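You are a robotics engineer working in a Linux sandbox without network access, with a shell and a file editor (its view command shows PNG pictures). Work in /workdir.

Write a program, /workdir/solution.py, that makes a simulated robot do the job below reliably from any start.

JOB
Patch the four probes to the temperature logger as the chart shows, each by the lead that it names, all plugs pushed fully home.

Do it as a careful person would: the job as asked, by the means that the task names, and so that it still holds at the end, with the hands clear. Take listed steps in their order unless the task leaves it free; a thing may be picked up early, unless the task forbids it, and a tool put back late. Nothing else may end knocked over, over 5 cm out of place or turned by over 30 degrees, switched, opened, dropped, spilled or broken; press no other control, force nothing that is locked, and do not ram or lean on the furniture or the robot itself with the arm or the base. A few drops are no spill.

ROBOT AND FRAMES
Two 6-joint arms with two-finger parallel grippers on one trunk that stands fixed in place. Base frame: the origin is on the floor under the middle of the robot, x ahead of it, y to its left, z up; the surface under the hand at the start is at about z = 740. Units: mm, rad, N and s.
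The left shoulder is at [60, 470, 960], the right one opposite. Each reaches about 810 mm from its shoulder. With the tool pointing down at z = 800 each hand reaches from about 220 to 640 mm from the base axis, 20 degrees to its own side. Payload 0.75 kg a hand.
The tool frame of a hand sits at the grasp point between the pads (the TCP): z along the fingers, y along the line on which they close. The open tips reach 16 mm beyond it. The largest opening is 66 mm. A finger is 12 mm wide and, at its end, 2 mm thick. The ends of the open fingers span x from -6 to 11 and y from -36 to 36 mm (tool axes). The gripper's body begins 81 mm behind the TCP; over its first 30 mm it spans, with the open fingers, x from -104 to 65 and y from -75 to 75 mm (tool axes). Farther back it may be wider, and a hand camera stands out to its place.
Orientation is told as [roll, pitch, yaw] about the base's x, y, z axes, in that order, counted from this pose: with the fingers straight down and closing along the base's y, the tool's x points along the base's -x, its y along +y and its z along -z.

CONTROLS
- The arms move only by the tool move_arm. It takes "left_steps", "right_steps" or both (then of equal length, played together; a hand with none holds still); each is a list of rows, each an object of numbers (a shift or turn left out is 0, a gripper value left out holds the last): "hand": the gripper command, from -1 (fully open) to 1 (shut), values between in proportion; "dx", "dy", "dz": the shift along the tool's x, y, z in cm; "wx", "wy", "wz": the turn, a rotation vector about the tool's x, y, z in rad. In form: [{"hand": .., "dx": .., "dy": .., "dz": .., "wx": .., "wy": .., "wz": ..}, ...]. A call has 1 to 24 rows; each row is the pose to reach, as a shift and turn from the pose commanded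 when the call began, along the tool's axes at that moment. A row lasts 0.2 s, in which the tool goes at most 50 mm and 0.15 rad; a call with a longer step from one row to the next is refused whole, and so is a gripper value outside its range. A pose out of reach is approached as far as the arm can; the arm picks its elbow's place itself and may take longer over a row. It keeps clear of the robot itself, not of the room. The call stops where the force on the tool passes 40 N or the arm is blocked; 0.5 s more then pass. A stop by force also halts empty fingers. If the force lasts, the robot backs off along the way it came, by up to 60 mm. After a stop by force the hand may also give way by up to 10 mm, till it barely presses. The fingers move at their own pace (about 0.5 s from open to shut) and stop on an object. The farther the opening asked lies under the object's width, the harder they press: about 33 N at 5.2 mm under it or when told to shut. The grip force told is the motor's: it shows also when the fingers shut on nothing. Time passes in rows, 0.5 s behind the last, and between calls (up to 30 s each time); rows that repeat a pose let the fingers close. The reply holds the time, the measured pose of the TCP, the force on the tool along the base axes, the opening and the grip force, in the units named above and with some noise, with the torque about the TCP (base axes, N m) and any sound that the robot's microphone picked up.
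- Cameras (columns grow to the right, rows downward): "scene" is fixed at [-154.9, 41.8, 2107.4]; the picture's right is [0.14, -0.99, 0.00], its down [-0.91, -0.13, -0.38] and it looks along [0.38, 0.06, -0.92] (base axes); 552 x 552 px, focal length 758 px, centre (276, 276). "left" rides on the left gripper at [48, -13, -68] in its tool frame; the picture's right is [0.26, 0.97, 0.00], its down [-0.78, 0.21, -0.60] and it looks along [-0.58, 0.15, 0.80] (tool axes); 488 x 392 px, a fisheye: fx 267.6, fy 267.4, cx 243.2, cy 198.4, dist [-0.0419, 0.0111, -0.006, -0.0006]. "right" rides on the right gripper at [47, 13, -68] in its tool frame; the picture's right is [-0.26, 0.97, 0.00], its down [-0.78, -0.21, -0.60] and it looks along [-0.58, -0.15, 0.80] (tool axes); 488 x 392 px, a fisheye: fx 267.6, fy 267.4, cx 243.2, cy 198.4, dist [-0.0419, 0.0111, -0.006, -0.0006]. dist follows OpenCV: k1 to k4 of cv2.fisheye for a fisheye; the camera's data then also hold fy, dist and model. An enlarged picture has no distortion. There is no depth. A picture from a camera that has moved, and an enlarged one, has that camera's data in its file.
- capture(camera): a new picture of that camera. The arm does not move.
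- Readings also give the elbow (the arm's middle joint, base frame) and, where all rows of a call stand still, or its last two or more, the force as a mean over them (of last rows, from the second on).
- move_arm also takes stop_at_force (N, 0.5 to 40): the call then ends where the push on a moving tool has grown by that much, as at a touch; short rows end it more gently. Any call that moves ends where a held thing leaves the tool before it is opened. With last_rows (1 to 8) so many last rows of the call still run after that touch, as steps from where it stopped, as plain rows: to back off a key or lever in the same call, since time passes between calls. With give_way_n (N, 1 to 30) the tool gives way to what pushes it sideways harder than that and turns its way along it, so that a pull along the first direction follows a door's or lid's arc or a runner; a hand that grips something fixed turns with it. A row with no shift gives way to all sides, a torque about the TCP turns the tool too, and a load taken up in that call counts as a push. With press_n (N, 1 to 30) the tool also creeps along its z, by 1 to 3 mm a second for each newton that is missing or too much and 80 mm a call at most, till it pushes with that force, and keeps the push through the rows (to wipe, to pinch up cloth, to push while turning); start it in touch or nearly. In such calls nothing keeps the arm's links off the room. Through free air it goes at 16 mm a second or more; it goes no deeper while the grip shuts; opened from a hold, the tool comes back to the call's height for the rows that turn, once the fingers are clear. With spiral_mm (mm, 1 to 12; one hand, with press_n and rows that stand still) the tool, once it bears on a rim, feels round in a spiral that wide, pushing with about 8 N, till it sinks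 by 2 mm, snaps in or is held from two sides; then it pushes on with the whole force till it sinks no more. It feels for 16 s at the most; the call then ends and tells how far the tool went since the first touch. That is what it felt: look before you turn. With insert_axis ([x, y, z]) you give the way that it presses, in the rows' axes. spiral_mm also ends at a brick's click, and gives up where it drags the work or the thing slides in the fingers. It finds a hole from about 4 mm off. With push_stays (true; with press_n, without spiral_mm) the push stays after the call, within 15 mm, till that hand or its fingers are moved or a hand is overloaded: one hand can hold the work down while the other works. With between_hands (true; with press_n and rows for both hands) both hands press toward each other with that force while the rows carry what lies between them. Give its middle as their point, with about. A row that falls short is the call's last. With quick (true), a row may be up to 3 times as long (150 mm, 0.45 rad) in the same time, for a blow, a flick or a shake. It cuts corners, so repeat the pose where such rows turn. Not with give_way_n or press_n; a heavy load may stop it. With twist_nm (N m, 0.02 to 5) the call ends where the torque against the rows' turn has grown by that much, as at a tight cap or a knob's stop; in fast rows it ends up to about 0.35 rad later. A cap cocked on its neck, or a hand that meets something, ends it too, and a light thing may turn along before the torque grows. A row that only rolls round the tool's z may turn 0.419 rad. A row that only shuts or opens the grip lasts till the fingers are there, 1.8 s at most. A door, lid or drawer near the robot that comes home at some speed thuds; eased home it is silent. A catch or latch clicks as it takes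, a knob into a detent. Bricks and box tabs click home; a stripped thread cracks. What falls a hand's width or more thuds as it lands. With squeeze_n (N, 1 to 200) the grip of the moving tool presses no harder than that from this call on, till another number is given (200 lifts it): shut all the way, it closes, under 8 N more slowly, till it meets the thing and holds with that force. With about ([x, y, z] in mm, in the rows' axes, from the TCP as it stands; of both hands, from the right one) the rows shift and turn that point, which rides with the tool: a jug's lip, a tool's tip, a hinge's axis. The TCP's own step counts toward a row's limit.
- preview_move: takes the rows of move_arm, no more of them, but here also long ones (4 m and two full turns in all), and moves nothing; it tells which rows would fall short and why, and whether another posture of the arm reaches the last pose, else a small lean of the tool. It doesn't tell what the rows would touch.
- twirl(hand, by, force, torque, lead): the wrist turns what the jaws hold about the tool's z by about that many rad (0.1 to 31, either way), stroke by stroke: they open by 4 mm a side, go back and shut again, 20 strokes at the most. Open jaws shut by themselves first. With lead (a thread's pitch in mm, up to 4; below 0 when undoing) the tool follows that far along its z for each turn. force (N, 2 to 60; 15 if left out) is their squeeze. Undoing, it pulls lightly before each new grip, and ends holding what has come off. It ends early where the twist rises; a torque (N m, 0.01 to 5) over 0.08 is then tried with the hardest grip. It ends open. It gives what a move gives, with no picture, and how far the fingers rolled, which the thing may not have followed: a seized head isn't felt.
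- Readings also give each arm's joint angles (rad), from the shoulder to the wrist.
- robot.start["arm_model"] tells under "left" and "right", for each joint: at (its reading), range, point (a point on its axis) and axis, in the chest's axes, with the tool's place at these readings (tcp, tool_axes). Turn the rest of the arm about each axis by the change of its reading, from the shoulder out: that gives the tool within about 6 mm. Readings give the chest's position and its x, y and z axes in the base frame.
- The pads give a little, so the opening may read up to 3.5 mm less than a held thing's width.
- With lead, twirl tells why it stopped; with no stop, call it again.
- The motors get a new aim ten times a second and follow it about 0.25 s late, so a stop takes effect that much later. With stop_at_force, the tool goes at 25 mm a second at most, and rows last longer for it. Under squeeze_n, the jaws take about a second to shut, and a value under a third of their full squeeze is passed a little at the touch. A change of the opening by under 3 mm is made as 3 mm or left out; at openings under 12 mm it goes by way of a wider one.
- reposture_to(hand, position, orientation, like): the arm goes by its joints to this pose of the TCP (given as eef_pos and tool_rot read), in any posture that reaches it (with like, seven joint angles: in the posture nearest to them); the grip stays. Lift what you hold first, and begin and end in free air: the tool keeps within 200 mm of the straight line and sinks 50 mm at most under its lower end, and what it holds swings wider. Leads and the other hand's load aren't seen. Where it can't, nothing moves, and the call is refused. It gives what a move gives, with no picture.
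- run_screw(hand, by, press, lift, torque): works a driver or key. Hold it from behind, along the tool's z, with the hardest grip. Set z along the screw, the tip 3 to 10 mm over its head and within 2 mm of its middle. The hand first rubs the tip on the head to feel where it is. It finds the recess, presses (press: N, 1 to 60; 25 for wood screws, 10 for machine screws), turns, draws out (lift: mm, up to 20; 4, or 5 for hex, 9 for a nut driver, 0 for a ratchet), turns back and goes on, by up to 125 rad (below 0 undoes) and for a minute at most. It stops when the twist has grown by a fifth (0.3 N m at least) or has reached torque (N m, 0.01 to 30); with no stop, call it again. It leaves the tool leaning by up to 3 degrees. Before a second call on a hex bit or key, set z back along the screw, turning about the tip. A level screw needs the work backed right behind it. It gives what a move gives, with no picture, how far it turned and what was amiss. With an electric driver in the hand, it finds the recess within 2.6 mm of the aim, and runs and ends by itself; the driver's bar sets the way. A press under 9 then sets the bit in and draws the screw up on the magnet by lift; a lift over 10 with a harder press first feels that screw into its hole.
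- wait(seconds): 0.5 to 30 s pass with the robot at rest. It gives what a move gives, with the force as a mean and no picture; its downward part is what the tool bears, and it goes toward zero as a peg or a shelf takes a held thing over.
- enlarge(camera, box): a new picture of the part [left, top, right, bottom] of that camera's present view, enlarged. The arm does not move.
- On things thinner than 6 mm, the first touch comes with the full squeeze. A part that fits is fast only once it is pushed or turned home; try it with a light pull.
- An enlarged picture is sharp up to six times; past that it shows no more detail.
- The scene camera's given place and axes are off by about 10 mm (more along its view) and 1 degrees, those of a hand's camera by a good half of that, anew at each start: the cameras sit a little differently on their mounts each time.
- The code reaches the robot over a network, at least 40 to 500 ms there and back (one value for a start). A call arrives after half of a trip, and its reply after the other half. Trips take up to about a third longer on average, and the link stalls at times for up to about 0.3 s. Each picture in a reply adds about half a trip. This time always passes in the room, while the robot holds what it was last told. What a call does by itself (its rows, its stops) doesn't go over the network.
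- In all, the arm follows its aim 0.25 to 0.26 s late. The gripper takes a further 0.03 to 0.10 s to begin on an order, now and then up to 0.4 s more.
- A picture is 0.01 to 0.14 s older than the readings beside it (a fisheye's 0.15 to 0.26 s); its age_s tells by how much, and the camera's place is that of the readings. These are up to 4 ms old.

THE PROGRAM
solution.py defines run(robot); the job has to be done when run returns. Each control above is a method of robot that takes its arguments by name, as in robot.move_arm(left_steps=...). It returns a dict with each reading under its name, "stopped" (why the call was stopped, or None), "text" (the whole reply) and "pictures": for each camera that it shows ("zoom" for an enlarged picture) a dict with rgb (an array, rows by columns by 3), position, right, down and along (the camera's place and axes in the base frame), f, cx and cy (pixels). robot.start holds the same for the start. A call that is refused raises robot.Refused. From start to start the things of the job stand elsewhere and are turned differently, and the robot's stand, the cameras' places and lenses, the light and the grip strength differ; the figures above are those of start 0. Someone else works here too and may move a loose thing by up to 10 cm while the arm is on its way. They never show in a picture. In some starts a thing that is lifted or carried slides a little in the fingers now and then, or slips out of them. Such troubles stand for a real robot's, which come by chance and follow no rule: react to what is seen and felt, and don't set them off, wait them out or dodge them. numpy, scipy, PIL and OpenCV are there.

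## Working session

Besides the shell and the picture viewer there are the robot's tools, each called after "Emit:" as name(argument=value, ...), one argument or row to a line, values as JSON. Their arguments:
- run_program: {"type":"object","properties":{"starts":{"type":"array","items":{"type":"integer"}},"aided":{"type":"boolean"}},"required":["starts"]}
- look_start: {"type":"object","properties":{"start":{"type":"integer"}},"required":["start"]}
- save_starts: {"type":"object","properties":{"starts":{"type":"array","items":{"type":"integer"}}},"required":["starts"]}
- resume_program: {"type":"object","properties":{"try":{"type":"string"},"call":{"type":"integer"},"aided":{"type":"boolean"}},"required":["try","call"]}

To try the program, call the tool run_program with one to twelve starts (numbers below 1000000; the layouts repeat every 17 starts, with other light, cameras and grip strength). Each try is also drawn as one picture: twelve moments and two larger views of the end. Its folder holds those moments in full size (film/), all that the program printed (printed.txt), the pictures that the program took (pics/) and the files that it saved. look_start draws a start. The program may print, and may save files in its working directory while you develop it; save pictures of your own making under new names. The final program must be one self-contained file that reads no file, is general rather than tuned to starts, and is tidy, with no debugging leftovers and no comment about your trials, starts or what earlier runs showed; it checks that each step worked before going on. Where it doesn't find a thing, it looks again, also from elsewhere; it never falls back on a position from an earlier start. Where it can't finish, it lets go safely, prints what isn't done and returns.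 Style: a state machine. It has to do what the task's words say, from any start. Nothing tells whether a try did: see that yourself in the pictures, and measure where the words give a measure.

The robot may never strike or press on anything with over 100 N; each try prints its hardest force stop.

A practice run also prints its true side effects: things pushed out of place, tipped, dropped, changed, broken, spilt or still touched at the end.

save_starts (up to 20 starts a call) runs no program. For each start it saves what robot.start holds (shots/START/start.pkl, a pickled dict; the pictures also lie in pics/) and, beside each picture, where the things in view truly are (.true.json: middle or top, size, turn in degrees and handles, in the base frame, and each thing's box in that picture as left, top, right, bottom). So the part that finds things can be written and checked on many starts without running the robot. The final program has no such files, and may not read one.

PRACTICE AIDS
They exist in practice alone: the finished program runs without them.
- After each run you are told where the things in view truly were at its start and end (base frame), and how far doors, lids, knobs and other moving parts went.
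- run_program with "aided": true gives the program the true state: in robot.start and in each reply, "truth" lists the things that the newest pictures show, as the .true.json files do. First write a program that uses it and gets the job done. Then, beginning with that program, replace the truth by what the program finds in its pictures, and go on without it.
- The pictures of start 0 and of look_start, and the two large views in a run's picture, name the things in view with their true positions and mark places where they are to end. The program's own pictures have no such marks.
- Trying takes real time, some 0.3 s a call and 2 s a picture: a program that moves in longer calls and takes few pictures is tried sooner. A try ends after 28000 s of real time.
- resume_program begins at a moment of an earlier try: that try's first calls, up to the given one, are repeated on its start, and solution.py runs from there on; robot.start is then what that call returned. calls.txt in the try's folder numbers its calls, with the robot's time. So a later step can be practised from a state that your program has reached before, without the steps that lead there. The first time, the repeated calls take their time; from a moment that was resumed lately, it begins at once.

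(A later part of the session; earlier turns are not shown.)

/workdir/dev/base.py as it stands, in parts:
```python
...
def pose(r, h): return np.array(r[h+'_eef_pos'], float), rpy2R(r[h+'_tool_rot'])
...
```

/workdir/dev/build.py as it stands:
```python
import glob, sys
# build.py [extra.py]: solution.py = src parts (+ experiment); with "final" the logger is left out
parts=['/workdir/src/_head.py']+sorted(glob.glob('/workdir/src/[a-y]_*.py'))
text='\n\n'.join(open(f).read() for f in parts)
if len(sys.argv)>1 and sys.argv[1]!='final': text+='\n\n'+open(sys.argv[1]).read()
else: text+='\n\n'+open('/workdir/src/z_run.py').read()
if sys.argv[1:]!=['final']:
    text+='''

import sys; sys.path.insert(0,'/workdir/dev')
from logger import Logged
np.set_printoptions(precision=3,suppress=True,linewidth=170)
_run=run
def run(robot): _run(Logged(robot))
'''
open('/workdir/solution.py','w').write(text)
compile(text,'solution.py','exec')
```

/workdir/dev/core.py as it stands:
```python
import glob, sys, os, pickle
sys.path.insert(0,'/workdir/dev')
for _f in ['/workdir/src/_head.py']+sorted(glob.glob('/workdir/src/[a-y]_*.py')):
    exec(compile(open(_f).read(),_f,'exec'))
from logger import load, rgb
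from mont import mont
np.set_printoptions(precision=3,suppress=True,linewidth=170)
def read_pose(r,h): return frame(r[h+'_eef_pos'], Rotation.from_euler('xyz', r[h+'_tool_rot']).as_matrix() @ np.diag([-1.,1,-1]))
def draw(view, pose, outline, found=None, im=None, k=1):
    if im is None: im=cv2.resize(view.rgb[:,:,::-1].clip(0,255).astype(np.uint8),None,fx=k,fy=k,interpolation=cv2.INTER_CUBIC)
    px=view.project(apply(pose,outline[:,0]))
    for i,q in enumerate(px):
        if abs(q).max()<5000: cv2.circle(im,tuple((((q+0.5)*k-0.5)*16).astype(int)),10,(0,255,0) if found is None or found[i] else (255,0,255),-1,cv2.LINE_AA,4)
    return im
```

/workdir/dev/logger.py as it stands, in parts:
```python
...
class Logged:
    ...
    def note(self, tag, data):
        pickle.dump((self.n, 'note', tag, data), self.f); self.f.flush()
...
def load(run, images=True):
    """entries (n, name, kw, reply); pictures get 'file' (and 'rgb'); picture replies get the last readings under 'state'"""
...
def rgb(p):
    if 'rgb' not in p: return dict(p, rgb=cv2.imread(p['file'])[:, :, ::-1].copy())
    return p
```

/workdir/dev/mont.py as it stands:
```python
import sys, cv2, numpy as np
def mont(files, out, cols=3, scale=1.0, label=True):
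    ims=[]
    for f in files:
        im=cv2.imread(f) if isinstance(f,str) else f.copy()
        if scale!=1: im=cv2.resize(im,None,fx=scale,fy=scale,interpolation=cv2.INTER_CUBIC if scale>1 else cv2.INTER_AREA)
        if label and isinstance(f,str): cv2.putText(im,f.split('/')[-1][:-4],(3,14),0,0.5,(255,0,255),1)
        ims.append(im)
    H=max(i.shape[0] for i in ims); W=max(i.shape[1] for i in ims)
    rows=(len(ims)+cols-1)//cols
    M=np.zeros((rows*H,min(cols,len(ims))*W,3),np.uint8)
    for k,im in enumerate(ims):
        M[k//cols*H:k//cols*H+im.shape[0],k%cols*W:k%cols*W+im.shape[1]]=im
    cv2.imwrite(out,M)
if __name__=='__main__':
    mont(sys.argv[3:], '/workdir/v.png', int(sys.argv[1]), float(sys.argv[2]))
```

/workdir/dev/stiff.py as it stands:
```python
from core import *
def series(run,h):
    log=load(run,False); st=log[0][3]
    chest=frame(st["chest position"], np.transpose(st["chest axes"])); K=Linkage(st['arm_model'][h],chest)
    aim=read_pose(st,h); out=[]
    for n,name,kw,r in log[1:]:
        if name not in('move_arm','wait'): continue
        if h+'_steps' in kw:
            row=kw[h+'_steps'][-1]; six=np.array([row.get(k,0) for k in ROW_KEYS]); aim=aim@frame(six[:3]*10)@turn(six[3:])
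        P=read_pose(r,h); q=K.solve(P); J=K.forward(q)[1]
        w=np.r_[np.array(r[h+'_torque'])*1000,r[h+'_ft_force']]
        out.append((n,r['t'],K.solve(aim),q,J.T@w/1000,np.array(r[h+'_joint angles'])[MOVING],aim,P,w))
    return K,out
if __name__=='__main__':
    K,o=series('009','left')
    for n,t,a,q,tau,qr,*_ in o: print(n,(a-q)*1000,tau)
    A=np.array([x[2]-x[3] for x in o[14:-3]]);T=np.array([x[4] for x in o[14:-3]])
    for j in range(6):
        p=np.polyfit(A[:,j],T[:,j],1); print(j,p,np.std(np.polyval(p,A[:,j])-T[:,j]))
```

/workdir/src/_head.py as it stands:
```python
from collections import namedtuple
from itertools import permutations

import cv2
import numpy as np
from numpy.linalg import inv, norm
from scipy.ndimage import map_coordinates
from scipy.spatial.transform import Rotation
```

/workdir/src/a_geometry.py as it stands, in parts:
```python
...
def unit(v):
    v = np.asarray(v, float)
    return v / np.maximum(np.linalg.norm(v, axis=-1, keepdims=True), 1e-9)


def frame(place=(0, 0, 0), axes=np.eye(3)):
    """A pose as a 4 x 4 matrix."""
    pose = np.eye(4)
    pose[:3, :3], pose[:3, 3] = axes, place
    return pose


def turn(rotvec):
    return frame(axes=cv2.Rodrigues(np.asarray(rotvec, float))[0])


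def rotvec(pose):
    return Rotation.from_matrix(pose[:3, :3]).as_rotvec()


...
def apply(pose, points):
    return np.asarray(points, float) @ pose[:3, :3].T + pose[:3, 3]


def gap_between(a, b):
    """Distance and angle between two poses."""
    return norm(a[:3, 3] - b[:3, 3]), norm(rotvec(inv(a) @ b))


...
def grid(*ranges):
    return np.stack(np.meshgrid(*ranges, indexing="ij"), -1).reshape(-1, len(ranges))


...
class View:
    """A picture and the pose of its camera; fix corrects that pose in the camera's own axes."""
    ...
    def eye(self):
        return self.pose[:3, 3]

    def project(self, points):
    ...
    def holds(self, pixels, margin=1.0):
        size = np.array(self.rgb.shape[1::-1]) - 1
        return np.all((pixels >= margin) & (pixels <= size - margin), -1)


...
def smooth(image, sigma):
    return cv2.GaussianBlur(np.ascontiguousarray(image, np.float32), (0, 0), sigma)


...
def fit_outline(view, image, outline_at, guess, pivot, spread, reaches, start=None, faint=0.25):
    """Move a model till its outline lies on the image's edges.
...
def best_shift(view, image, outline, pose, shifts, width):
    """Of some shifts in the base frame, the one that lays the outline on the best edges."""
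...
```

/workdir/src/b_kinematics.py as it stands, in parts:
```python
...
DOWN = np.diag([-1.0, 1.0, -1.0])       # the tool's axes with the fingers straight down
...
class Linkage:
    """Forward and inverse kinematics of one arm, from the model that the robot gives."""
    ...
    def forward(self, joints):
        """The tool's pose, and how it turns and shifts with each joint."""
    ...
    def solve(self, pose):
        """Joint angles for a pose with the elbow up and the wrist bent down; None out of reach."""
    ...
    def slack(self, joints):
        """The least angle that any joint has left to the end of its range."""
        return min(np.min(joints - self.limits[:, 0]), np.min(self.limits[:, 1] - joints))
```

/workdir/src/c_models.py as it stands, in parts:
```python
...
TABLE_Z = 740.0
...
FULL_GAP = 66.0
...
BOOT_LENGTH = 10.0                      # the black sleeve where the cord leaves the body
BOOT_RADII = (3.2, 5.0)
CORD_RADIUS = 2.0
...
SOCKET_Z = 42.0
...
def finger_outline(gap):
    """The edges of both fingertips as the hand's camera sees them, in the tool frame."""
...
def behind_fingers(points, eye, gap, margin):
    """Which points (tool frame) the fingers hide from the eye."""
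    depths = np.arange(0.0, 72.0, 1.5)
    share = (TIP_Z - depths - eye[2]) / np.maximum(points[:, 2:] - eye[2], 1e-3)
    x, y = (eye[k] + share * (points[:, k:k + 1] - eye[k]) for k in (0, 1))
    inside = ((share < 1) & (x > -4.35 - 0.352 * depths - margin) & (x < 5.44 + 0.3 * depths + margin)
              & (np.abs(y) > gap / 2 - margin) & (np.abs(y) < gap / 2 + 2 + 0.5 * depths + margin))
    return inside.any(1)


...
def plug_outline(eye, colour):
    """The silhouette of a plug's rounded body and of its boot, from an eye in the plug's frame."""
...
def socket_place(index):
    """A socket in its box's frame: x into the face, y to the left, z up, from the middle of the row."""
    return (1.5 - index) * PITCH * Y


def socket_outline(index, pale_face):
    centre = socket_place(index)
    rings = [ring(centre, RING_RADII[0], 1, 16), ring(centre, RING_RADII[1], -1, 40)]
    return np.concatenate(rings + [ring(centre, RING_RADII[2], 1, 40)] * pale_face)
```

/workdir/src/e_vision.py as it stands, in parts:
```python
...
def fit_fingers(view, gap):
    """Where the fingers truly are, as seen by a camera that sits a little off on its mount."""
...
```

```bash
cd /workdir && cat > dev/t2.py <<'E'
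from core import *
log=load('010'); ims=[]
for n,name,kw,r in log:
    if name!='enlarge': continue
    v=View(r['pictures']['zoom']); P=read_pose(r['state'],'left'); im=(255*(v.rgb[:,:,::-1]/255)**0.6).astype(np.uint8).copy()
    a=0 if abs(P[:3,0]@unit(P[:3,3]-v.eye))<.5 else 1
    for z in range(-200,21,20):
        for u in range(-100,101,20):
            p=np.zeros(3);p[a]=u;p[2]=z; q=v.project(apply(P,p)).astype(int)
            cv2.circle(im,tuple(q),2 if u and z else 3,(0,0,255) if u>0 else (0,255,0),-1)
    ims.append(im)
mont(ims[:4],'/workdir/v.png',4,0.9)
from stiff import series
K,o=series('010','left')
for x in o[-48:-16]: print(x[0],x[1],(x[2]-x[3])*1000,x[6][:3,3]-x[7][:3,3])
E
cd dev && python3 t2.py
```

```text
21 39.0 [ -5.521 -11.595  -7.051   5.69    2.215  -7.651] [ 2.806 -0.257  6.523]
22 40.6 [ -5.34  -11.086  -6.176   5.183   0.948  -6.812] [ 2.706 -0.257  6.123]
23 42.2 [ -4.399 -11.056  -4.633   4.397  -0.294  -5.014] [ 2.306 -0.357  5.723]
24 43.8 [ -4.484 -10.191  -5.161   5.609   1.38   -8.742] [ 2.106 -0.257  5.423]
25 44.8 [-3.652 -9.49  -8.722  8.44   0.841 -9.665] [ 2.616 -1.628  6.147]
26 46.4 [-2.336 -9.17  -6.907  4.445  0.095 -5.072] [ 2.316 -1.428  5.647]
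27 48.0 [-3.453 -8.785 -5.996  6.865 -0.442 -8.541] [ 2.116 -1.128  5.147]
28 49.6 [-2.436 -8.137 -5.696  4.457  0.485 -5.645] [ 1.916 -1.028  4.847]
29 50.7 [-2.211  4.665 -6.331  3.074 -1.899 -4.677] [ 1.948 -0.952  0.017]
30 52.3 [-3.238  4.26  -5.518  6.449 -1.998 -8.033] [ 1.648 -0.752 -0.183]
31 53.9 [-2.606  3.679 -3.128  5.644 -3.553 -6.469] [ 1.148 -0.652 -0.583]
32 55.5 [-1.593  3.925 -3.072  3.287 -2.068 -3.729] [ 0.948 -0.552 -0.683]
33 56.5 [ 5.563 -0.288  2.896  1.002 -2.412  3.158] [-1.783 -1.798 -0.701]
34 58.1 [ 4.794 -0.153  2.83   2.338 -2.023  1.471] [-1.783 -1.598 -0.801]
35 59.7 [ 4.569 -0.325  3.071  2.389 -2.147  1.238] [-1.783 -1.498 -0.801]
36 61.3 [ 4.227  0.126  2.44   2.56  -2.066  0.753] [-1.583 -1.498 -0.801]
37 62.3 [  4.299 -13.136   9.111   1.792  -3.028   1.814] [-2.583 -0.548  2.532]
38 63.9 [  3.259 -13.245   9.251   3.925  -4.939  -0.766] [-2.383 -0.648  2.532]
39 65.5 [  3.546 -11.918   7.532   3.98   -2.842  -2.513] [-2.283 -0.748  2.432]
40 67.1 [  3.175 -11.489   6.93    4.159  -2.781  -3.035] [-2.083 -0.748  2.432]
41 68.1 [  6.152 -10.497   7.162   3.659  -0.603  -0.545] [-3.048 -1.237  1.899]
42 69.7 [  5.109 -10.071   6.155   3.901  -0.069  -0.898] [-2.648 -1.037  1.999]
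43 71.3 [  4.735 -10.04    5.293   4.342   0.609  -1.767] [-2.448 -1.037  2.199]
44 73.0 [ 4.362 -9.613  4.694  4.524  0.667 -2.294] [-2.248 -1.037  2.199]
45 74.0 [ -8.942 -13.323   6.762   7.772  -3.075 -13.877] [0.345 2.803 3.071]
46 75.6 [ -8.67  -12.961   5.841   7.911  -2.476 -13.85 ] [0.445 2.603 3.171]
47 77.2 [ -8.399 -12.396   5.05    7.918  -2.188 -13.65 ] [0.545 2.403 3.171]
48 78.8 [ -8.356 -12.006   4.504   7.967  -2.029 -13.681] [0.645 2.303 3.171]
49 79.8 [ -7.993  -5.984  -5.075   6.856  -1.429 -11.336] [2.978 0.473 3.674]
50 81.4 [ -7.597  -5.08   -5.651   7.465   0.903 -12.311] [2.678 0.573 3.374]
51 83.2 [ -7.456  -4.882  -4.281   6.803  -0.535 -11.334] [2.478 0.673 2.974]
52 84.8 [ -7.975  -4.683  -3.884   9.484  -0.289 -14.689] [2.178 0.773 2.674]
```

View /workdir/v.png

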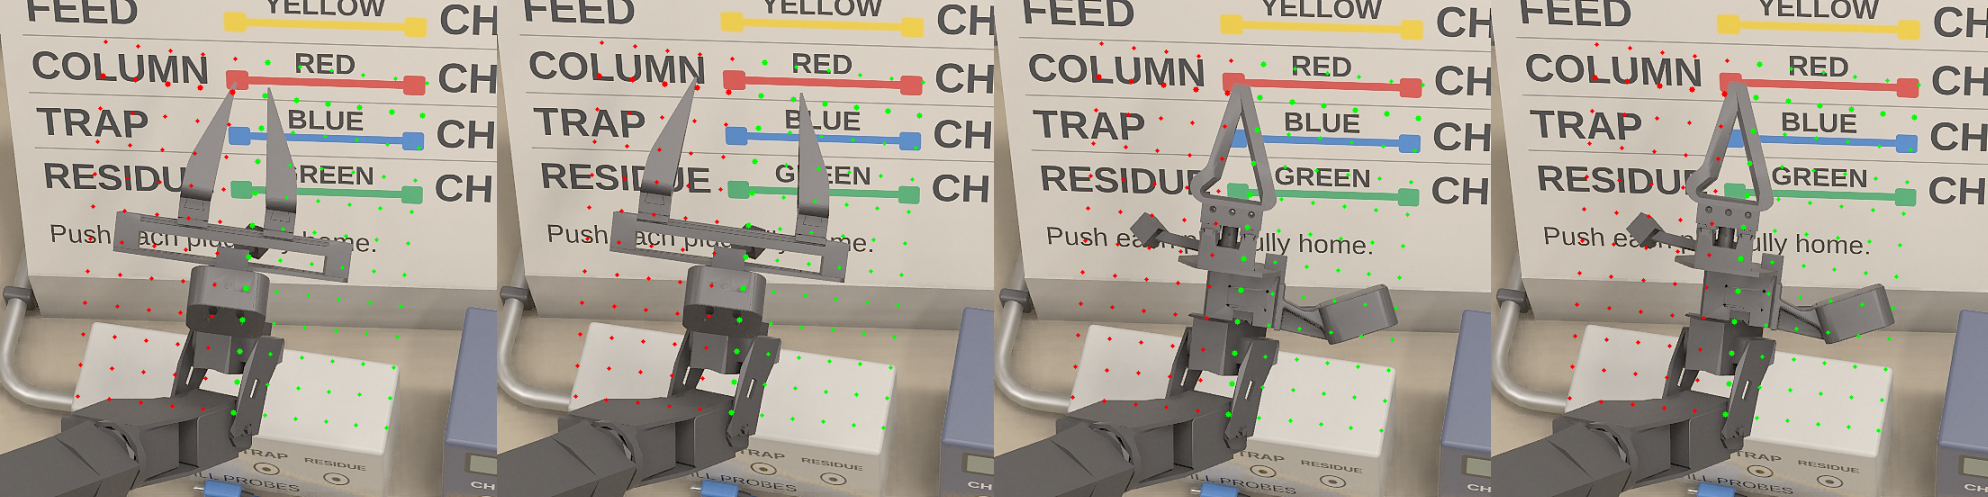

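```bash
cd /workdir/dev && cat > fric2.py <<'E'
from stiff import *
from scipy.optimize import minimize
sets=[]
for run,lo,hi in (('010',-49,None),('009',4,23),('008',2,None)):
    K,o=series(run,'left'); sets.append(o[lo:hi])
def sim(p,j,show=False):
    B,tau,soft=abs(p[0])*1e-3,abs(p[1]),abs(p[2]); errs=[]
    for o in sets:
        lag=None
        for a,b in zip(o,o[1:]):
            da=b[2][j]-a[2][j]; dq=b[3][j]-a[3][j]; dt=b[1]-a[1]
            if abs(dq)>0.03: lag=np.sign(dq)*B; continue
            if lag is None: lag=0; 
            pull=lag*np.exp(-max(dt-1.2,0)/tau)+da
            new=pull*np.exp(-1.2/tau); new=new/(1+abs(new/B)**soft)**(1/soft)
            errs.append(dq-(lag+da-new))
            if show: print(b[0],'%.1f %.1f %.1f %.1f'%(lag*1e3,da*1e3,dq*1e3,errs[-1]*1e3))
            meas=lag+da-dq; lag=np.clip(meas,-1.15*B,1.15*B) if abs(pull)<1.5*B else new
    return np.array(errs)*1e3
for j in range(6):
    r=minimize(lambda p:np.mean(np.abs(sim(p,j))),[6,16,6],method='Nelder-Mead'); print(j,r.x,r.fun,np.std(sim(r.x,j)))
sim([8,16,6],2,True)
E
python3 fric2.py | awk 'NR<=6 || ($3!="0.0" && $3!="-0.0")'
```

```text
0 [ 7.823 28.632 45.873] 0.7989587992847783 1.1884175249820672
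1 [ 6.49  96.326 12.438] 1.0731818663887989 2.120379584483611
2 [ 7.351 26.909  4.487] 1.1848334895864385 1.8753466780600205
3 [  0.232  12.047 172.675] 1.9415432422161296 3.346509003170993
4 [ 4.079 31.336  1.742] 1.825484464322247 2.910324456544491
5 [ 6.248 18.097  5.341] 2.0687708189530105 3.2980963252812554
21 0.0 -13.2 0.0 5.3
25 -6.0 -4.4 -0.8 1.9
29 -6.2 -5.7 -5.1 -1.0
33 -3.6 4.9 -1.1 -1.2
41 5.8 2.5 2.3 0.9
45 3.6 12.0 9.9 2.3
49 5.7 -12.4 -2.8 -2.2
53 -2.7 -12.7 -8.8 -1.4
57 -5.3 3.0 -0.4 -0.3
61 -1.6 22.2 13.0 0.4
65 6.7 -3.1 0.3 0.0
10 0.0 -14.5 -4.8 1.7
12 -7.9 -15.4 -20.8 -5.4
13 -8.0 14.9 2.3 1.6
14 4.5 0.5 2.2 1.8
15 2.8 -8.8 -0.9 -0.4
16 -5.0 1.8 -0.3 -0.0
19 -8.0 -26.1 -25.4 0.7
23 -8.0 -5.9 -5.6 0.4
25 -7.9 -21.9 -20.2 1.6
27 -8.0 -0.5 -2.7 -1.2
29 -5.8 -10.8 -9.7 -1.1
31 -8.0 -7.6 -3.5 4.1
33 -8.0 -7.6 -4.5 3.1
35 -8.0 -7.7 -8.0 -0.3
37 -8.0 -7.7 -5.8 1.9
6 0.0 1.4 -1.6 -1.7
8 3.0 -11.5 -9.3 -7.9
9 0.8 12.0 1.6 -3.4
10 7.9 -12.0 -1.5 -1.2
12 -2.7 -4.3 -5.3 -4.5
13 -1.6 12.0 -0.5 -3.3/workdir/dev/fric2.py:15: RuntimeWarning: overflow encountered in scalar power
  new=pull*np.exp(-1.2/tau); new=new/(1+abs(new/B)**soft)**(1/soft)
```

```bash
cd /workdir && cat > src/d_arm.py <<'E'
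# --------------------------------------------------------------------------- the arms

ROW_KEYS = ("dx", "dy", "dz", "wx", "wy", "wz")
DEAD_BAND = np.array([7.0, 7.5, 7.5, 3.0, 3.0, 6.0]) / 1000     # rad that a joint lags by friction
LAG_FADES = 22.0                                                # s in which a joint creeps after its aim
STIFFNESS = np.array([80.0, 200, 200, 50, 110, 20]) * 1000      # N mm per rad


class Setback(Exception):
    """A step did not work; the state machine decides how to go on."""


def tool_pose(place, yaw=0.0, tilt=0.0, roll=0.0):
    """Fingers down, then tilted forward, rolled about the forward line and turned about the vertical."""
    return frame(place) @ turn(yaw * Z) @ turn(roll * X) @ turn(-tilt * Y) @ frame(axes=DOWN)


def play(plans, gap=None, **options):
    """Command equally long lists of poses, a row each, for one arm or both. Returns the last reply."""
    arms = list(plans)
    for first in range(0, len(plans[arms[0]]), 24):
        parts = {arm: plans[arm][first:first + 24] for arm in arms}
        reply = arms[0].robot.move_arm(**{f"{arm.name}_steps": arm.rows(parts[arm], gap) for arm in arms}, **options)
        for arm in arms:
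            arm.moved(reply, parts[arm][-1])
        if reply["stopped"]:
            break
    return reply


def go(routes, gap=None, step=40.0):
    """Move one arm or both through free air, by way of equally many poses."""
    plans = {arm: [arm.aim] for arm in routes}
    for ends in zip(*routes.values()):
        legs = [(arm, plans[arm][-1], end) for arm, end in zip(routes, ends)]
        count = max(len(arm.path(start, end, step)) for arm, start, end in legs)
        for arm, start, end in legs:
            plans[arm] += arm.path(start, end, step, count)
    count = max(map(len, plans.values())) + 1
    reply = play({arm: (aims + aims[-1:] * count)[1:count] for arm, aims in plans.items()}, gap)
    if reply["stopped"]:
        raise Setback(f"a move was stopped ({reply['stopped']})")


class Arm:
    """One arm with its gripper and camera. Poses are in the base frame as this arm reads it."""

    def __init__(self, robot, name):
        self.robot, self.name, self.side = robot, name, 1 if name == "left" else -1
        start = robot.start
        chest = frame(start["chest position"], np.transpose(start["chest axes"]))
        self.linkage = Linkage(start["arm_model"][name], chest)
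        self.read(start)
        self.aim, self.lag = self.pose, np.zeros(6)
        self.lens = {key: value for key, value in start["pictures"][name].items() if key != "rgb"}
        self.lens_size = np.array(start["pictures"][name]["rgb"].shape[1::-1])
        self.mount = inv(self.pose) @ View(self.lens).pose
        self.fix = np.eye(4)                # how the camera truly sits on its mount
        self.balance = np.ones(3)           # gains that turn the table grey

    def read(self, reply):
        def value(key):
            return np.array(reply[f"{self.name}_{key}"], float)

        self.pose = frame(value("eef_pos"), Rotation.from_euler("xyz", value("tool_rot")).as_matrix() @ DOWN)
        self.gap, self.force, self.time = float(value("finger_gap")), value("ft_force"), reply["t"]

    def rows(self, aims, gap):
        steps = [inv(self.aim) @ aim for aim in aims]
        hand = {} if gap is None else {"hand": float(np.clip(1 - 2 * gap / FULL_GAP, -1, 1))}
        return [dict(zip(ROW_KEYS, map(float, np.r_[step[:3, 3] / 10, rotvec(step)])), **hand) for step in steps]

    def moved(self, reply, aim):
        """Take in a move's readings, and reckon how far each joint now lags behind its aim."""
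        poses, then = [self.aim, aim, self.pose], self.time
        self.read(reply)
        joints = [self.linkage.solve(pose) for pose in poses + [self.pose]]
        self.aim = self.pose if reply["stopped"] else aim
        if reply["stopped"] or any(angles is None for angles in joints):
            self.lag = np.zeros(6)
            return
        asked, made = joints[1] - joints[0], joints[3] - joints[2]
        lag = self.lag * np.exp(-max(self.time - then - 3, 0) / LAG_FADES) + asked - made
        self.lag = np.where(np.abs(made) > 3 * DEAD_BAND, np.sign(made), np.clip(lag / DEAD_BAND, -1, 1)) * DEAD_BAND

    def angles(self, pose):
        joints = self.linkage.solve(pose)
        if joints is None:
            raise Setback("a pose is out of reach")
        return joints

    def ease(self, pose):
        """The least angle that a pose leaves to a joint's stop or a straight wrist; below 0 out of reach."""
        joints = self.linkage.solve(pose)
        return -1.0 if joints is None else min(self.linkage.slack(joints), joints[4] - 0.2)

    def path(self, start, end, step, count=1):
        """Rows along a straight line; the tool turns the way its joints would take it."""
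        first, last = self.angles(start), self.angles(end)
        distance, angle = gap_between(start, end)
        count = int(np.ceil(max(distance / step, angle / 0.11, np.abs(last - first).max() / 0.2, count)))
        while True:
            aims = [start]
            for share in np.arange(1, count) / count:
                between = self.linkage.forward(first + share * (last - first))[0]
                aims.append(frame(start[:3, 3] + share * (end - start)[:3, 3], between[:3, :3]))
            aims.append(end)
            if all(gap_between(a, b)[1] < 0.14 for a, b in zip(aims, aims[1:])):
                return aims[1:]
            count += 2

    def go(self, *poses, gap=None, step=40.0):
        go({self: poses}, gap, step)

    def shift_aim(self, change, step=8.0):
        """Move the aim of each joint by an angle."""
        aim = self.angles(self.aim)
        end = self.linkage.forward(aim + change)[0] @ inv(self.linkage.forward(aim)[0]) @ self.aim
        return play({self: self.path(self.aim, end, step) + [end]})

    def creep(self, target, point=np.zeros(3)):
        """A short, exact move of a point of the tool: each joint's aim leads by what friction holds back."""
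        now, wanted = self.angles(self.pose), self.angles(target)
        _, slopes = self.linkage.forward(now)
        lever = self.pose[:3, :3] @ point
        effect = (wanted - now) * norm(slopes[3:] + np.cross(slopes[:3].T, lever).T, axis=0)
        lead = 0.8 * DEAD_BAND * np.clip(effect / 0.5, -1, 1)
        reply = self.shift_aim(wanted - now + lead - self.lag)
        if reply["stopped"]:
            raise Setback(f"a move was stopped ({reply['stopped']})")

    def set_gap(self, gap, **options):
        play({self: [self.aim] * 2}, gap, **options)

    def look(self, points, margin=0.0):
        """An enlarged picture of the given points and a margin (mm) round them."""
        camera = View(self.lens)
        camera.pose = self.pose @ self.mount @ self.fix
        points = np.reshape(points, (-1, 3))
        pixels = camera.project(points)
        pad = margin * camera.focal[0] / norm(points - camera.eye, axis=1, keepdims=True)
        low = np.clip((pixels - pad).min(0), 0, self.lens_size - 60)
        return self.enlarge(np.r_[low, np.clip((pixels + pad).max(0), low + 60, self.lens_size)])

    def enlarge(self, box):
        """A picture of this hand's camera with the table's tint taken out; .tool is the tool's pose in it."""
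        reply = self.robot.enlarge(camera=self.name, box=[int(side) for side in box])
        view = View(reply["pictures"]["zoom"], self.fix)
        view.tool, view.gap = view.pose @ inv(self.mount @ self.fix), self.gap
        view.rgb = view.rgb * self.balance.astype(np.float32)
        return view
E
cat >> dev/core.py <<'E'
class Fake:
    def __init__(s,start): s.start=start
def arms_of(start): r=Fake(start); return Arm(r,'left'),Arm(r,'right')
def shot(k): return pickle.load(open(f'/workdir/shots/{k}/start.pkl','rb'))
E
cd dev && cat > t3.py <<'E'
from core import *
for k in (0,3,11):
    L,R=arms_of(shot(k)); K=L.linkage
    print(K.points[[1,2,4]],norm(K.points[2]-K.points[1]),norm(K.points[4]-K.points[2]),apply(inv(K.tool),K.points[4]))
print(K.limits.T)
for p in [((230,300,1075),0,.2),((260,280,1075),0,.2),((330,280,1000),0,.5),((330,280,1080),-.2,.9),((350,280,1030),-.2,.9),((300,200,1075),0,.3)]:
    T=tool_pose(*p); print(p,K.solve(T),L.ease(T),(T@L.mount)[:3,3])
for p in [((280,-160,1075),0,.2),((330,-130,1000),0,.5)]:
    T=tool_pose(*p); print(p,R.linkage.solve(T),R.ease(T))
print([ (t['name'],t.get('middle'),t.get('size')) for t in shot(0)['truth']][-3:] if 'truth' in shot(0) else shot(0).keys())
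E
python3 t3.py
```

```text
[[  60.   470.2  960. ]
 [ 105.2  434.3 1260.4]
 [ 337.3  250.4 1308.5]] 305.8954233067243 300.00538328503376 [  -0.107   -0.02  -199.745]
[[  59.9  470.   960. ]
 [ 108.8  413.  1256.5]
 [ 299.3  190.6 1321.5]] 305.86346627212606 299.96168088607584 [  -0.069    0.    -199.74 ]
[[  60.1  470.2  960. ]
 [ 119.1  400.2 1251.8]
 [ 309.8  174.2 1302.3]] 305.82387087995596 299.9878997559735 [  -0.066    0.058 -199.745]
[[-3.054 -1.815  0.035 -3.054 -1.833 -3.054]
 [ 3.054  1.222  3.107  3.054  2.199  3.054]]
((230, 300, 1075), 0, 0.2) [ 0.917 -0.479  1.992 -0.158  1.506  0.917] 0.6928757206006313 [ 169.91   287.986 1131.734]
((260, 280, 1075), 0, 0.2) [ 0.87  -0.364  1.904 -0.153  1.473  0.875] 0.725843733920662 [ 199.91   267.986 1131.734]
((330, 280, 1000), 0, 0.5) [ 0.829 -0.29   2.162 -0.444  0.964  1.028] 0.7644929744083762 [ 255.828  267.986 1036.442]
((330, 280, 1080), -0.2, 0.9) [ 0.938 -0.527  2.249 -0.784  0.842  1.101] 0.6420667661394719 [ 246.749  284.617 1084.681]
((350, 280, 1030), -0.2, 0.9) [ 0.861 -0.434  2.355 -0.912  0.653  1.248] 0.45348786826894544 [ 266.749  284.617 1034.681]
((300, 200, 1075), 0, 0.3) [ 0.981 -0.114  1.681 -0.251  1.409  1.   ] 0.7898312415635886 [ 234.546  187.986 1125.451]
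((280, -160, 1075), 0, 0.2) [ 1.044 -0.003  1.539 -0.172  1.506  1.045] 0.6932812761416396
((330, -130, 1000), 0, 0.5) [ 1.097  0.109  1.72  -0.493  1.121  1.271] 0.9208542914190336
dict_keys(['stopped', 'text', 't', 'left_eef_pos', 'left_tool_rot', 'left_ft_force', 'left_torque', 'left_finger_gap', 'left_grasp_force', 'left_joint angles', 'left_elbow', 'right_eef_pos', 'right_tool_rot', 'right_ft_force', 'right_torque', 'right_finger_gap', 'right_grasp_force', 'right_joint angles', 'right_elbow', 'chest position', 'chest axes', 'pictures', 'arm_model'])
```

```bash
cd /workdir && cat > dev/exp5.py <<'E'
def run(robot):
    L,R=Arm(robot,'left'),Arm(robot,'right')
    go({L:[tool_pose([250,320,1075],0,.2)],R:[tool_pose([250,-180,1075],0,.2)]},gap=50)
    for arm in (L,R):
        v=arm.look(apply(arm.pose,finger_outline(50)[:,0]),10)
        F=fit_fingers(v,arm.gap); arm.fix=inv(arm.mount)@inv(F.pose)@v.pose; robot.note('fix',(arm.name,arm.fix,F.found.mean()))
    go({L:[L.aim],R:[R.aim]},gap=66)
    for arm in (L,R):
        y=arm.pose[1,3]
        for a,b in ((-270,20),(-20,270)): arm.look(grid([190,560],[y+a,y+b],[TABLE_Z]))
    go({L:[tool_pose([340,285,1000],0,.55)],R:[tool_pose([340,-90,1000],0,.55)]})
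    for arm in (L,R):
        y=arm.pose[1,3]; arm.look(grid([430,570],[y-180,y+180],[TABLE_Z+SOCKET_Z]),15)
    go({L:[tool_pose([350,200,1080],-.1,.95)],R:[tool_pose([280,-250,1000],0,.2)]})
    L.look(grid([720],[-230,520],[780,1100]))
E
python3 dev/build.py dev/exp5.py
```

```text
(no output)
```

Emit:
run_program(
  starts=[0,11],
  aided=true,
)

```text
start 0: the program ran to its end; ended at 9 s after 13 calls; force stops 0; side effects: none; picture: runs/011_start0/film.png
truly, at the start (base frame, mm): yellow lead middle [466.0, 97.0, 744.0]; yellow plug middle [449.0, 367.0, 747.0], turned -80.0 degrees; yellow plug middle [476.0, -172.0, 747.0], turned 49.0 degrees; red lead middle [267.0, 88.0, 743.0]; red plug middle [263.0, 357.0, 747.0], turned -158.0 degrees; red plug middle [272.0, -182.0, 747.0], turned -133.0 degrees; blue lead middle [453.0, 17.0, 743.0]; blue plug middle [475.0, 284.0, 747.0], turned -24.0 degrees; blue plug middle [432.0, -250.0, 747.0], turned -84.0 degrees; green lead middle [358.0, 237.0, 743.0]; green plug middle [396.0, 504.0, 747.0], turned -116.0 degrees; green plug middle [321.0, -30.0, 747.0], turned -84.0 degrees
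truly, at the end (base frame, mm): yellow lead middle [466.0, 97.0, 744.0]; yellow plug middle [449.0, 367.0, 747.0], turned -80.0 degrees; yellow plug middle [476.0, -172.0, 747.0], turned 49.0 degrees; red lead middle [267.0, 88.0, 743.0]; red plug middle [263.0, 357.0, 747.0], turned -158.0 degrees; red plug middle [272.0, -182.0, 747.0], turned -133.0 degrees; blue lead middle [453.0, 17.0, 743.0]; blue plug middle [475.0, 284.0, 747.0], turned -24.0 degrees; blue plug middle [432.0, -250.0, 747.0], turned -84.0 degrees; green lead middle [358.0, 237.0, 743.0]; green plug middle [396.0, 504.0, 747.0], turned -116.0 degrees; green plug middle [321.0, -30.0, 747.0], turned -84.0 degrees; patch chart middle [730.0, 271.0, 903.0], turned -83.0 degrees

start 11: the program ran to its end; ended at 16 s after 13 calls; force stops 0; side effects: none; picture: runs/011_start11/film.png
truly, at the start (base frame, mm): yellow lead middle [400.0, 233.0, 743.0]; yellow plug middle [404.0, 502.0, 747.0], turned -7.0 degrees; yellow plug middle [395.0, -37.0, 747.0], turned 18.0 degrees; red lead middle [211.0, 91.0, 743.0]; red plug middle [212.0, 360.0, 747.0], turned -160.0 degrees; red plug middle [209.0, -179.0, 747.0], turned -134.0 degrees; blue lead middle [305.0, -50.0, 744.0]; blue plug middle [383.0, 209.0, 749.0], turned -24.0 degrees; blue plug middle [251.0, -315.0, 747.0], turned 153.0 degrees; green lead middle [351.0, 147.0, 743.0]; green plug middle [381.0, 414.0, 747.0], turned 6.0 degrees; green plug middle [326.0, -122.0, 747.0], turned -119.0 degrees; patch chart middle [674.0, 124.0, 903.0], turned -85.0 degrees
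truly, at the end (base frame, mm): yellow lead middle [400.0, 233.0, 743.0]; yellow plug middle [404.0, 502.0, 747.0], turned -7.0 degrees; yellow plug middle [395.0, -37.0, 747.0], turned 18.0 degrees; red lead middle [211.0, 91.0, 743.0]; red plug middle [212.0, 360.0, 747.0], turned -160.0 degrees; red plug middle [209.0, -179.0, 747.0], turned -134.0 degrees; blue lead middle [305.0, -50.0, 744.0]; blue plug middle [383.0, 209.0, 749.0], turned -24.0 degrees; blue plug middle [251.0, -315.0, 747.0], turned 153.0 degrees; green lead middle [351.0, 147.0, 743.0]; green plug middle [381.0, 414.0, 747.0], turned 6.0 degrees; green plug middle [326.0, -122.0, 747.0], turned -119.0 degrees; patch chart middle [674.0, 124.0, 903.0], turned -85.0 degrees
```

```bash
cd /workdir && python3 dev/mont.py 6 0.66 $(ls runs/011_start0/pics/*zoom.png | sed -n '1p;3,5p;7p;9p') $(ls runs/011_start11/pics/*zoom.png | sed -n '2p;4,6p;8,9p')
```

```text
(no output)
```

View /workdir/v.png

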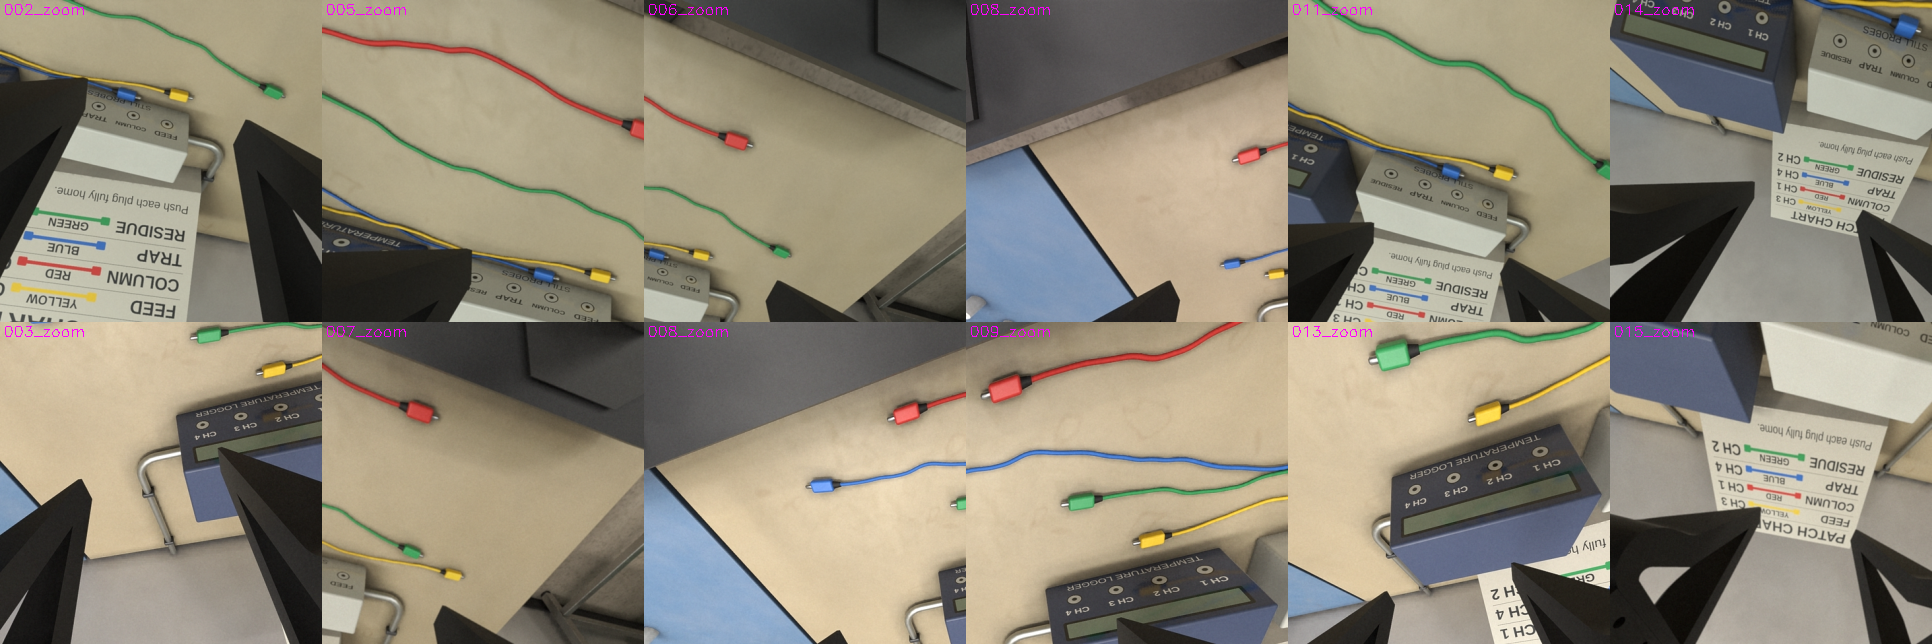

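```bash
cd /workdir && python3 - <<'E'
s=open('src/c_models.py').read()
s=s.replace("""    inside = ((share < 1) & (x > -4.35 - 0.352 * depths - margin) & (x < 5.44 + 0.3 * depths + margin)
              & (np.abs(y) > gap / 2 - margin) & (np.abs(y) < gap / 2 + 2 + 0.5 * depths + margin))""",
"""    y = np.abs(y) - gap / 2
    inside = ((share < 1) & (x > -4.35 - 0.352 * depths - margin) & (x < 5.44 + 0.21 * depths + margin)
              & (y > 0.096 * depths - margin) & (y < 2 + 0.44 * depths + margin))""")
s=s.replace("BOOT_RADII = (3.2, 5.0)","BOOT_RADII = (3.05, 4.8)")
open('src/c_models.py','w').write(s)
E
cat > src/e_vision.py <<'E'
# --------------------------------------------------------------------------- finding things in pictures

def in_sight(view, points, margin=1.0):
    """Which points lie in a hand camera's picture and are not hidden by its fingers."""
    to_tool = inv(view.tool)
    hidden = behind_fingers(apply(to_tool, points), apply(to_tool, view.eye), view.gap, margin)
    return view.holds(view.project(points)) & ~hidden


def pixel_scale(view, point):
    """Pixels to a millimetre at a point."""
    return view.focal[0] / max((point - view.eye) @ view.pose[:3, 2], 1.0)


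def fit_fingers(view):
    """Where the fingers truly are, as seen by a camera that sits a little off on its mount."""
    image, outline = 100 * np.log(smooth(view.rgb, 0.7) + 30), finger_outline(view.gap)
    steps = np.arange(-13.5, 13.6, 1.5)
    shift = best_shift(view, image, outline, view.tool, grid(steps, steps, steps) @ view.tool[:3, :3].T, 5)
    return fit_outline(view, image, lambda pose: outline, view.tool, view.pose, [0.007] * 3 + [6] * 3,
                       (12, 8, 5, 3, 2, 1.5), start=frame(shift) @ view.tool)


def find_socket_row(view):
    """A first guess at a box's pose: four rings in a row, at the sockets' height."""
    cell = 1.5
    xs, ys = np.arange(340, 680, cell), np.arange(-450, 600, cell)
    centres = grid(xs, ys, [TABLE_Z + SOCKET_Z])
    shown = view.holds(view.project(centres), 8)
    pixels = view.project(centres[shown])
    left, up = (view.project(centres[shown] + axis) - pixels for axis in (Y, Z))
    image = np.log(smooth(view.rgb.mean(-1), 0.8) + 20)

    def circle(radius):
        spots = [pixels + radius * (np.cos(a) * left + np.sin(a) * up) for a in np.arange(8) * np.pi / 4]
        return np.array([map_coordinates(image, spot.T[::-1], order=1, mode="nearest") for spot in spots])

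    hole, bright, rim = circle(0.8).mean(0), circle(6.3), circle(9.9)
    likeness = np.zeros(len(centres), np.float32)
    likeness[shown] = np.maximum(np.sort(bright, 0)[1] - hole, 0) * np.maximum(np.median(bright - rim, 0), 0)
    likeness = cv2.dilate(likeness.reshape(len(xs), len(ys)), np.ones((3, 3))) ** 0.25
    best = -1.0, None
    for yaw, scale in grid(np.radians(np.arange(-30, 30.1, 1.5)), np.arange(0.92, 1.09, 0.02)):
        steps = [np.rint(scale * apply(turn(yaw * Z), socket_place(k))[:2] / cell).astype(int) for k in range(4)]
        total = sum(np.roll(likeness, -step, (0, 1)) for step in steps)
        if total.max() > best[0]:
            middle = view.eye + (centres[total.argmax()] - view.eye) / scale
            best = total.max(), frame(middle) @ turn(yaw * Z)
    return best[1]


def fit_sockets(view, guess, pale, spread, reach, indices=range(4), hidden=None):
    """Refine a box's pose by its rings; hidden tells which points something else covers."""
    outline = np.concatenate([socket_outline(index, pale) for index in indices])

    def outline_at(pose):
        points = apply(pose, outline[:, 0])
        return outline[in_sight(view, points) & ~(hidden(points) if hidden else np.zeros(len(points), bool))]

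    image = 100 * np.log(smooth(view.rgb, 0.8) + 30)
    pivot = guess @ frame(np.mean([socket_place(index) for index in indices], 0))
    reaches = np.r_[np.geomspace(max(reach * pixel_scale(view, pivot[:3, 3]), 2), 1.5, 5), 1.5]
    return fit_outline(view, image, outline_at, guess, pivot, spread, reaches)


def fit_plug(view, colour, guess, pivot, spread, reach, start=None):
    """Refine a plug's pose; reach (mm) is how far its edges may lie from where they are expected."""
    def outline_at(pose):
        outline = plug_outline(apply(inv(pose), view.eye), colour)
        return outline[in_sight(view, apply(pose, outline[:, 0]), -0.5)]

    reaches = np.r_[np.geomspace(max(reach * pixel_scale(view, guess[:3, 3]), 3), 2, 6), 2]
    return fit_outline(view, smooth(view.rgb, 0.9), outline_at, guess, pivot, spread, reaches, start)


def colour_masks(rgb):
    """For each lead's colour, where a white-balanced picture shows it."""
    red, green, blue = np.moveaxis(smooth(rgb, 0.7), -1, 0)
    return {"red": red - np.maximum(green, blue) > 0.38 * (red + 20),
            "green": green - np.maximum(red, blue) > 0.17 * (green + 20),
            "blue": (blue - red > 0.62 * (blue + 20)) & (blue - green > 0.25 * blue) & (blue > 70),
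            "yellow": (green - blue > 0.33 * (green + 20)) & (red > 0.8 * green)}
E
cat >> dev/core.py <<'E'
def views(run,balance=True):
    """zoom views of a run, with the noted camera fixes"""
    log=load(run); arms={a.name:a for a in arms_of(log[0][3])}; out=[]
    for n,name,tag,d in log:
        if name=='note' and tag=='fix':
            arms[d[0]].fix=d[1]
            if len(d)>3: arms[d[0]].balance=d[3]
    for n,name,kw,r in log:
        if name=='enlarge' and kw['camera'] in arms:
            a=arms[kw['camera']]; v=View(r['pictures']['zoom'],a.fix); v.tool=v.pose@inv(a.mount@a.fix); v.gap=r['state'][a.name+'_finger_gap']; v.n=n; v.arm=a; v.state=r['state']
            if balance: v.rgb=v.rgb*a.balance.astype(np.float32)
            out.append(v)
    return out
E
cd dev && cat > t4.py <<'E'
from core import *
import time
for run in ('runs/011_start0','runs/011_start11'):
    vs=views('/workdir/'+run)
    for v in vs[6:8]:
        t=time.time(); g=find_socket_row(v); F=fit_sockets(v,g,v.arm.side>0,[.05,.05,.05,15,15,15],2.5)
        print(g[:3,3],F.pose[:3,3],np.degrees(rotvec(F.pose)),F.found.mean(),len(F.found),time.time()-t)
E
python3 t4.py
```

```text
[491.5 283.5 782. ] [487.873 283.332 786.418] [ 0.179  0.173 -1.017] 0.9348958333333334 384 0.22979521751403809
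[491.512   6.153 800.843] [491.782   6.082 801.877] [ 1.388 -3.002  1.025] 1.0 224 0.21374082565307617
[436. 222. 782.] [433.483 223.363 785.118] [-0.711  0.62   0.686] 0.9479166666666666 384 0.21335172653198242
[435.458 -55.887 786.882] [434.692 -55.885 790.251] [ 0.733 -0.661  0.139] 1.0 224 0.20140695571899414
```

```bash
cd /workdir && python3 - <<'E'
s=open('dev/exp5.py').read()
s=s.replace("fit_fingers(v,arm.gap)","fit_fingers(v)")
s=s.replace("""y=arm.pose[1,3]; arm.look(grid([430,570],[y-180,y+180],[TABLE_Z+SOCKET_Z]),15)""",
"""y=arm.pose[1,3]; v=arm.look(grid([430,570],[y-210,y+210],[TABLE_Z+SOCKET_Z]),15)
        g=find_socket_row(v); arm.look(apply(g,grid([0],[-112,112],[-12,38])))""")
s=s.replace("tool_pose([350,200,1080],-.1,.95)","tool_pose([350,160,1090],-.1,1.1)").replace("[-230,520],[780,1100]","[-200,500],[800,1020]").replace("tool_pose([280,-250,1000],0,.2)","tool_pose([280,-300,1000],0,.2)")
open('dev/exp5.py','w').write(s)
E
python3 dev/build.py dev/exp5.py
```

```text
(no output)
```

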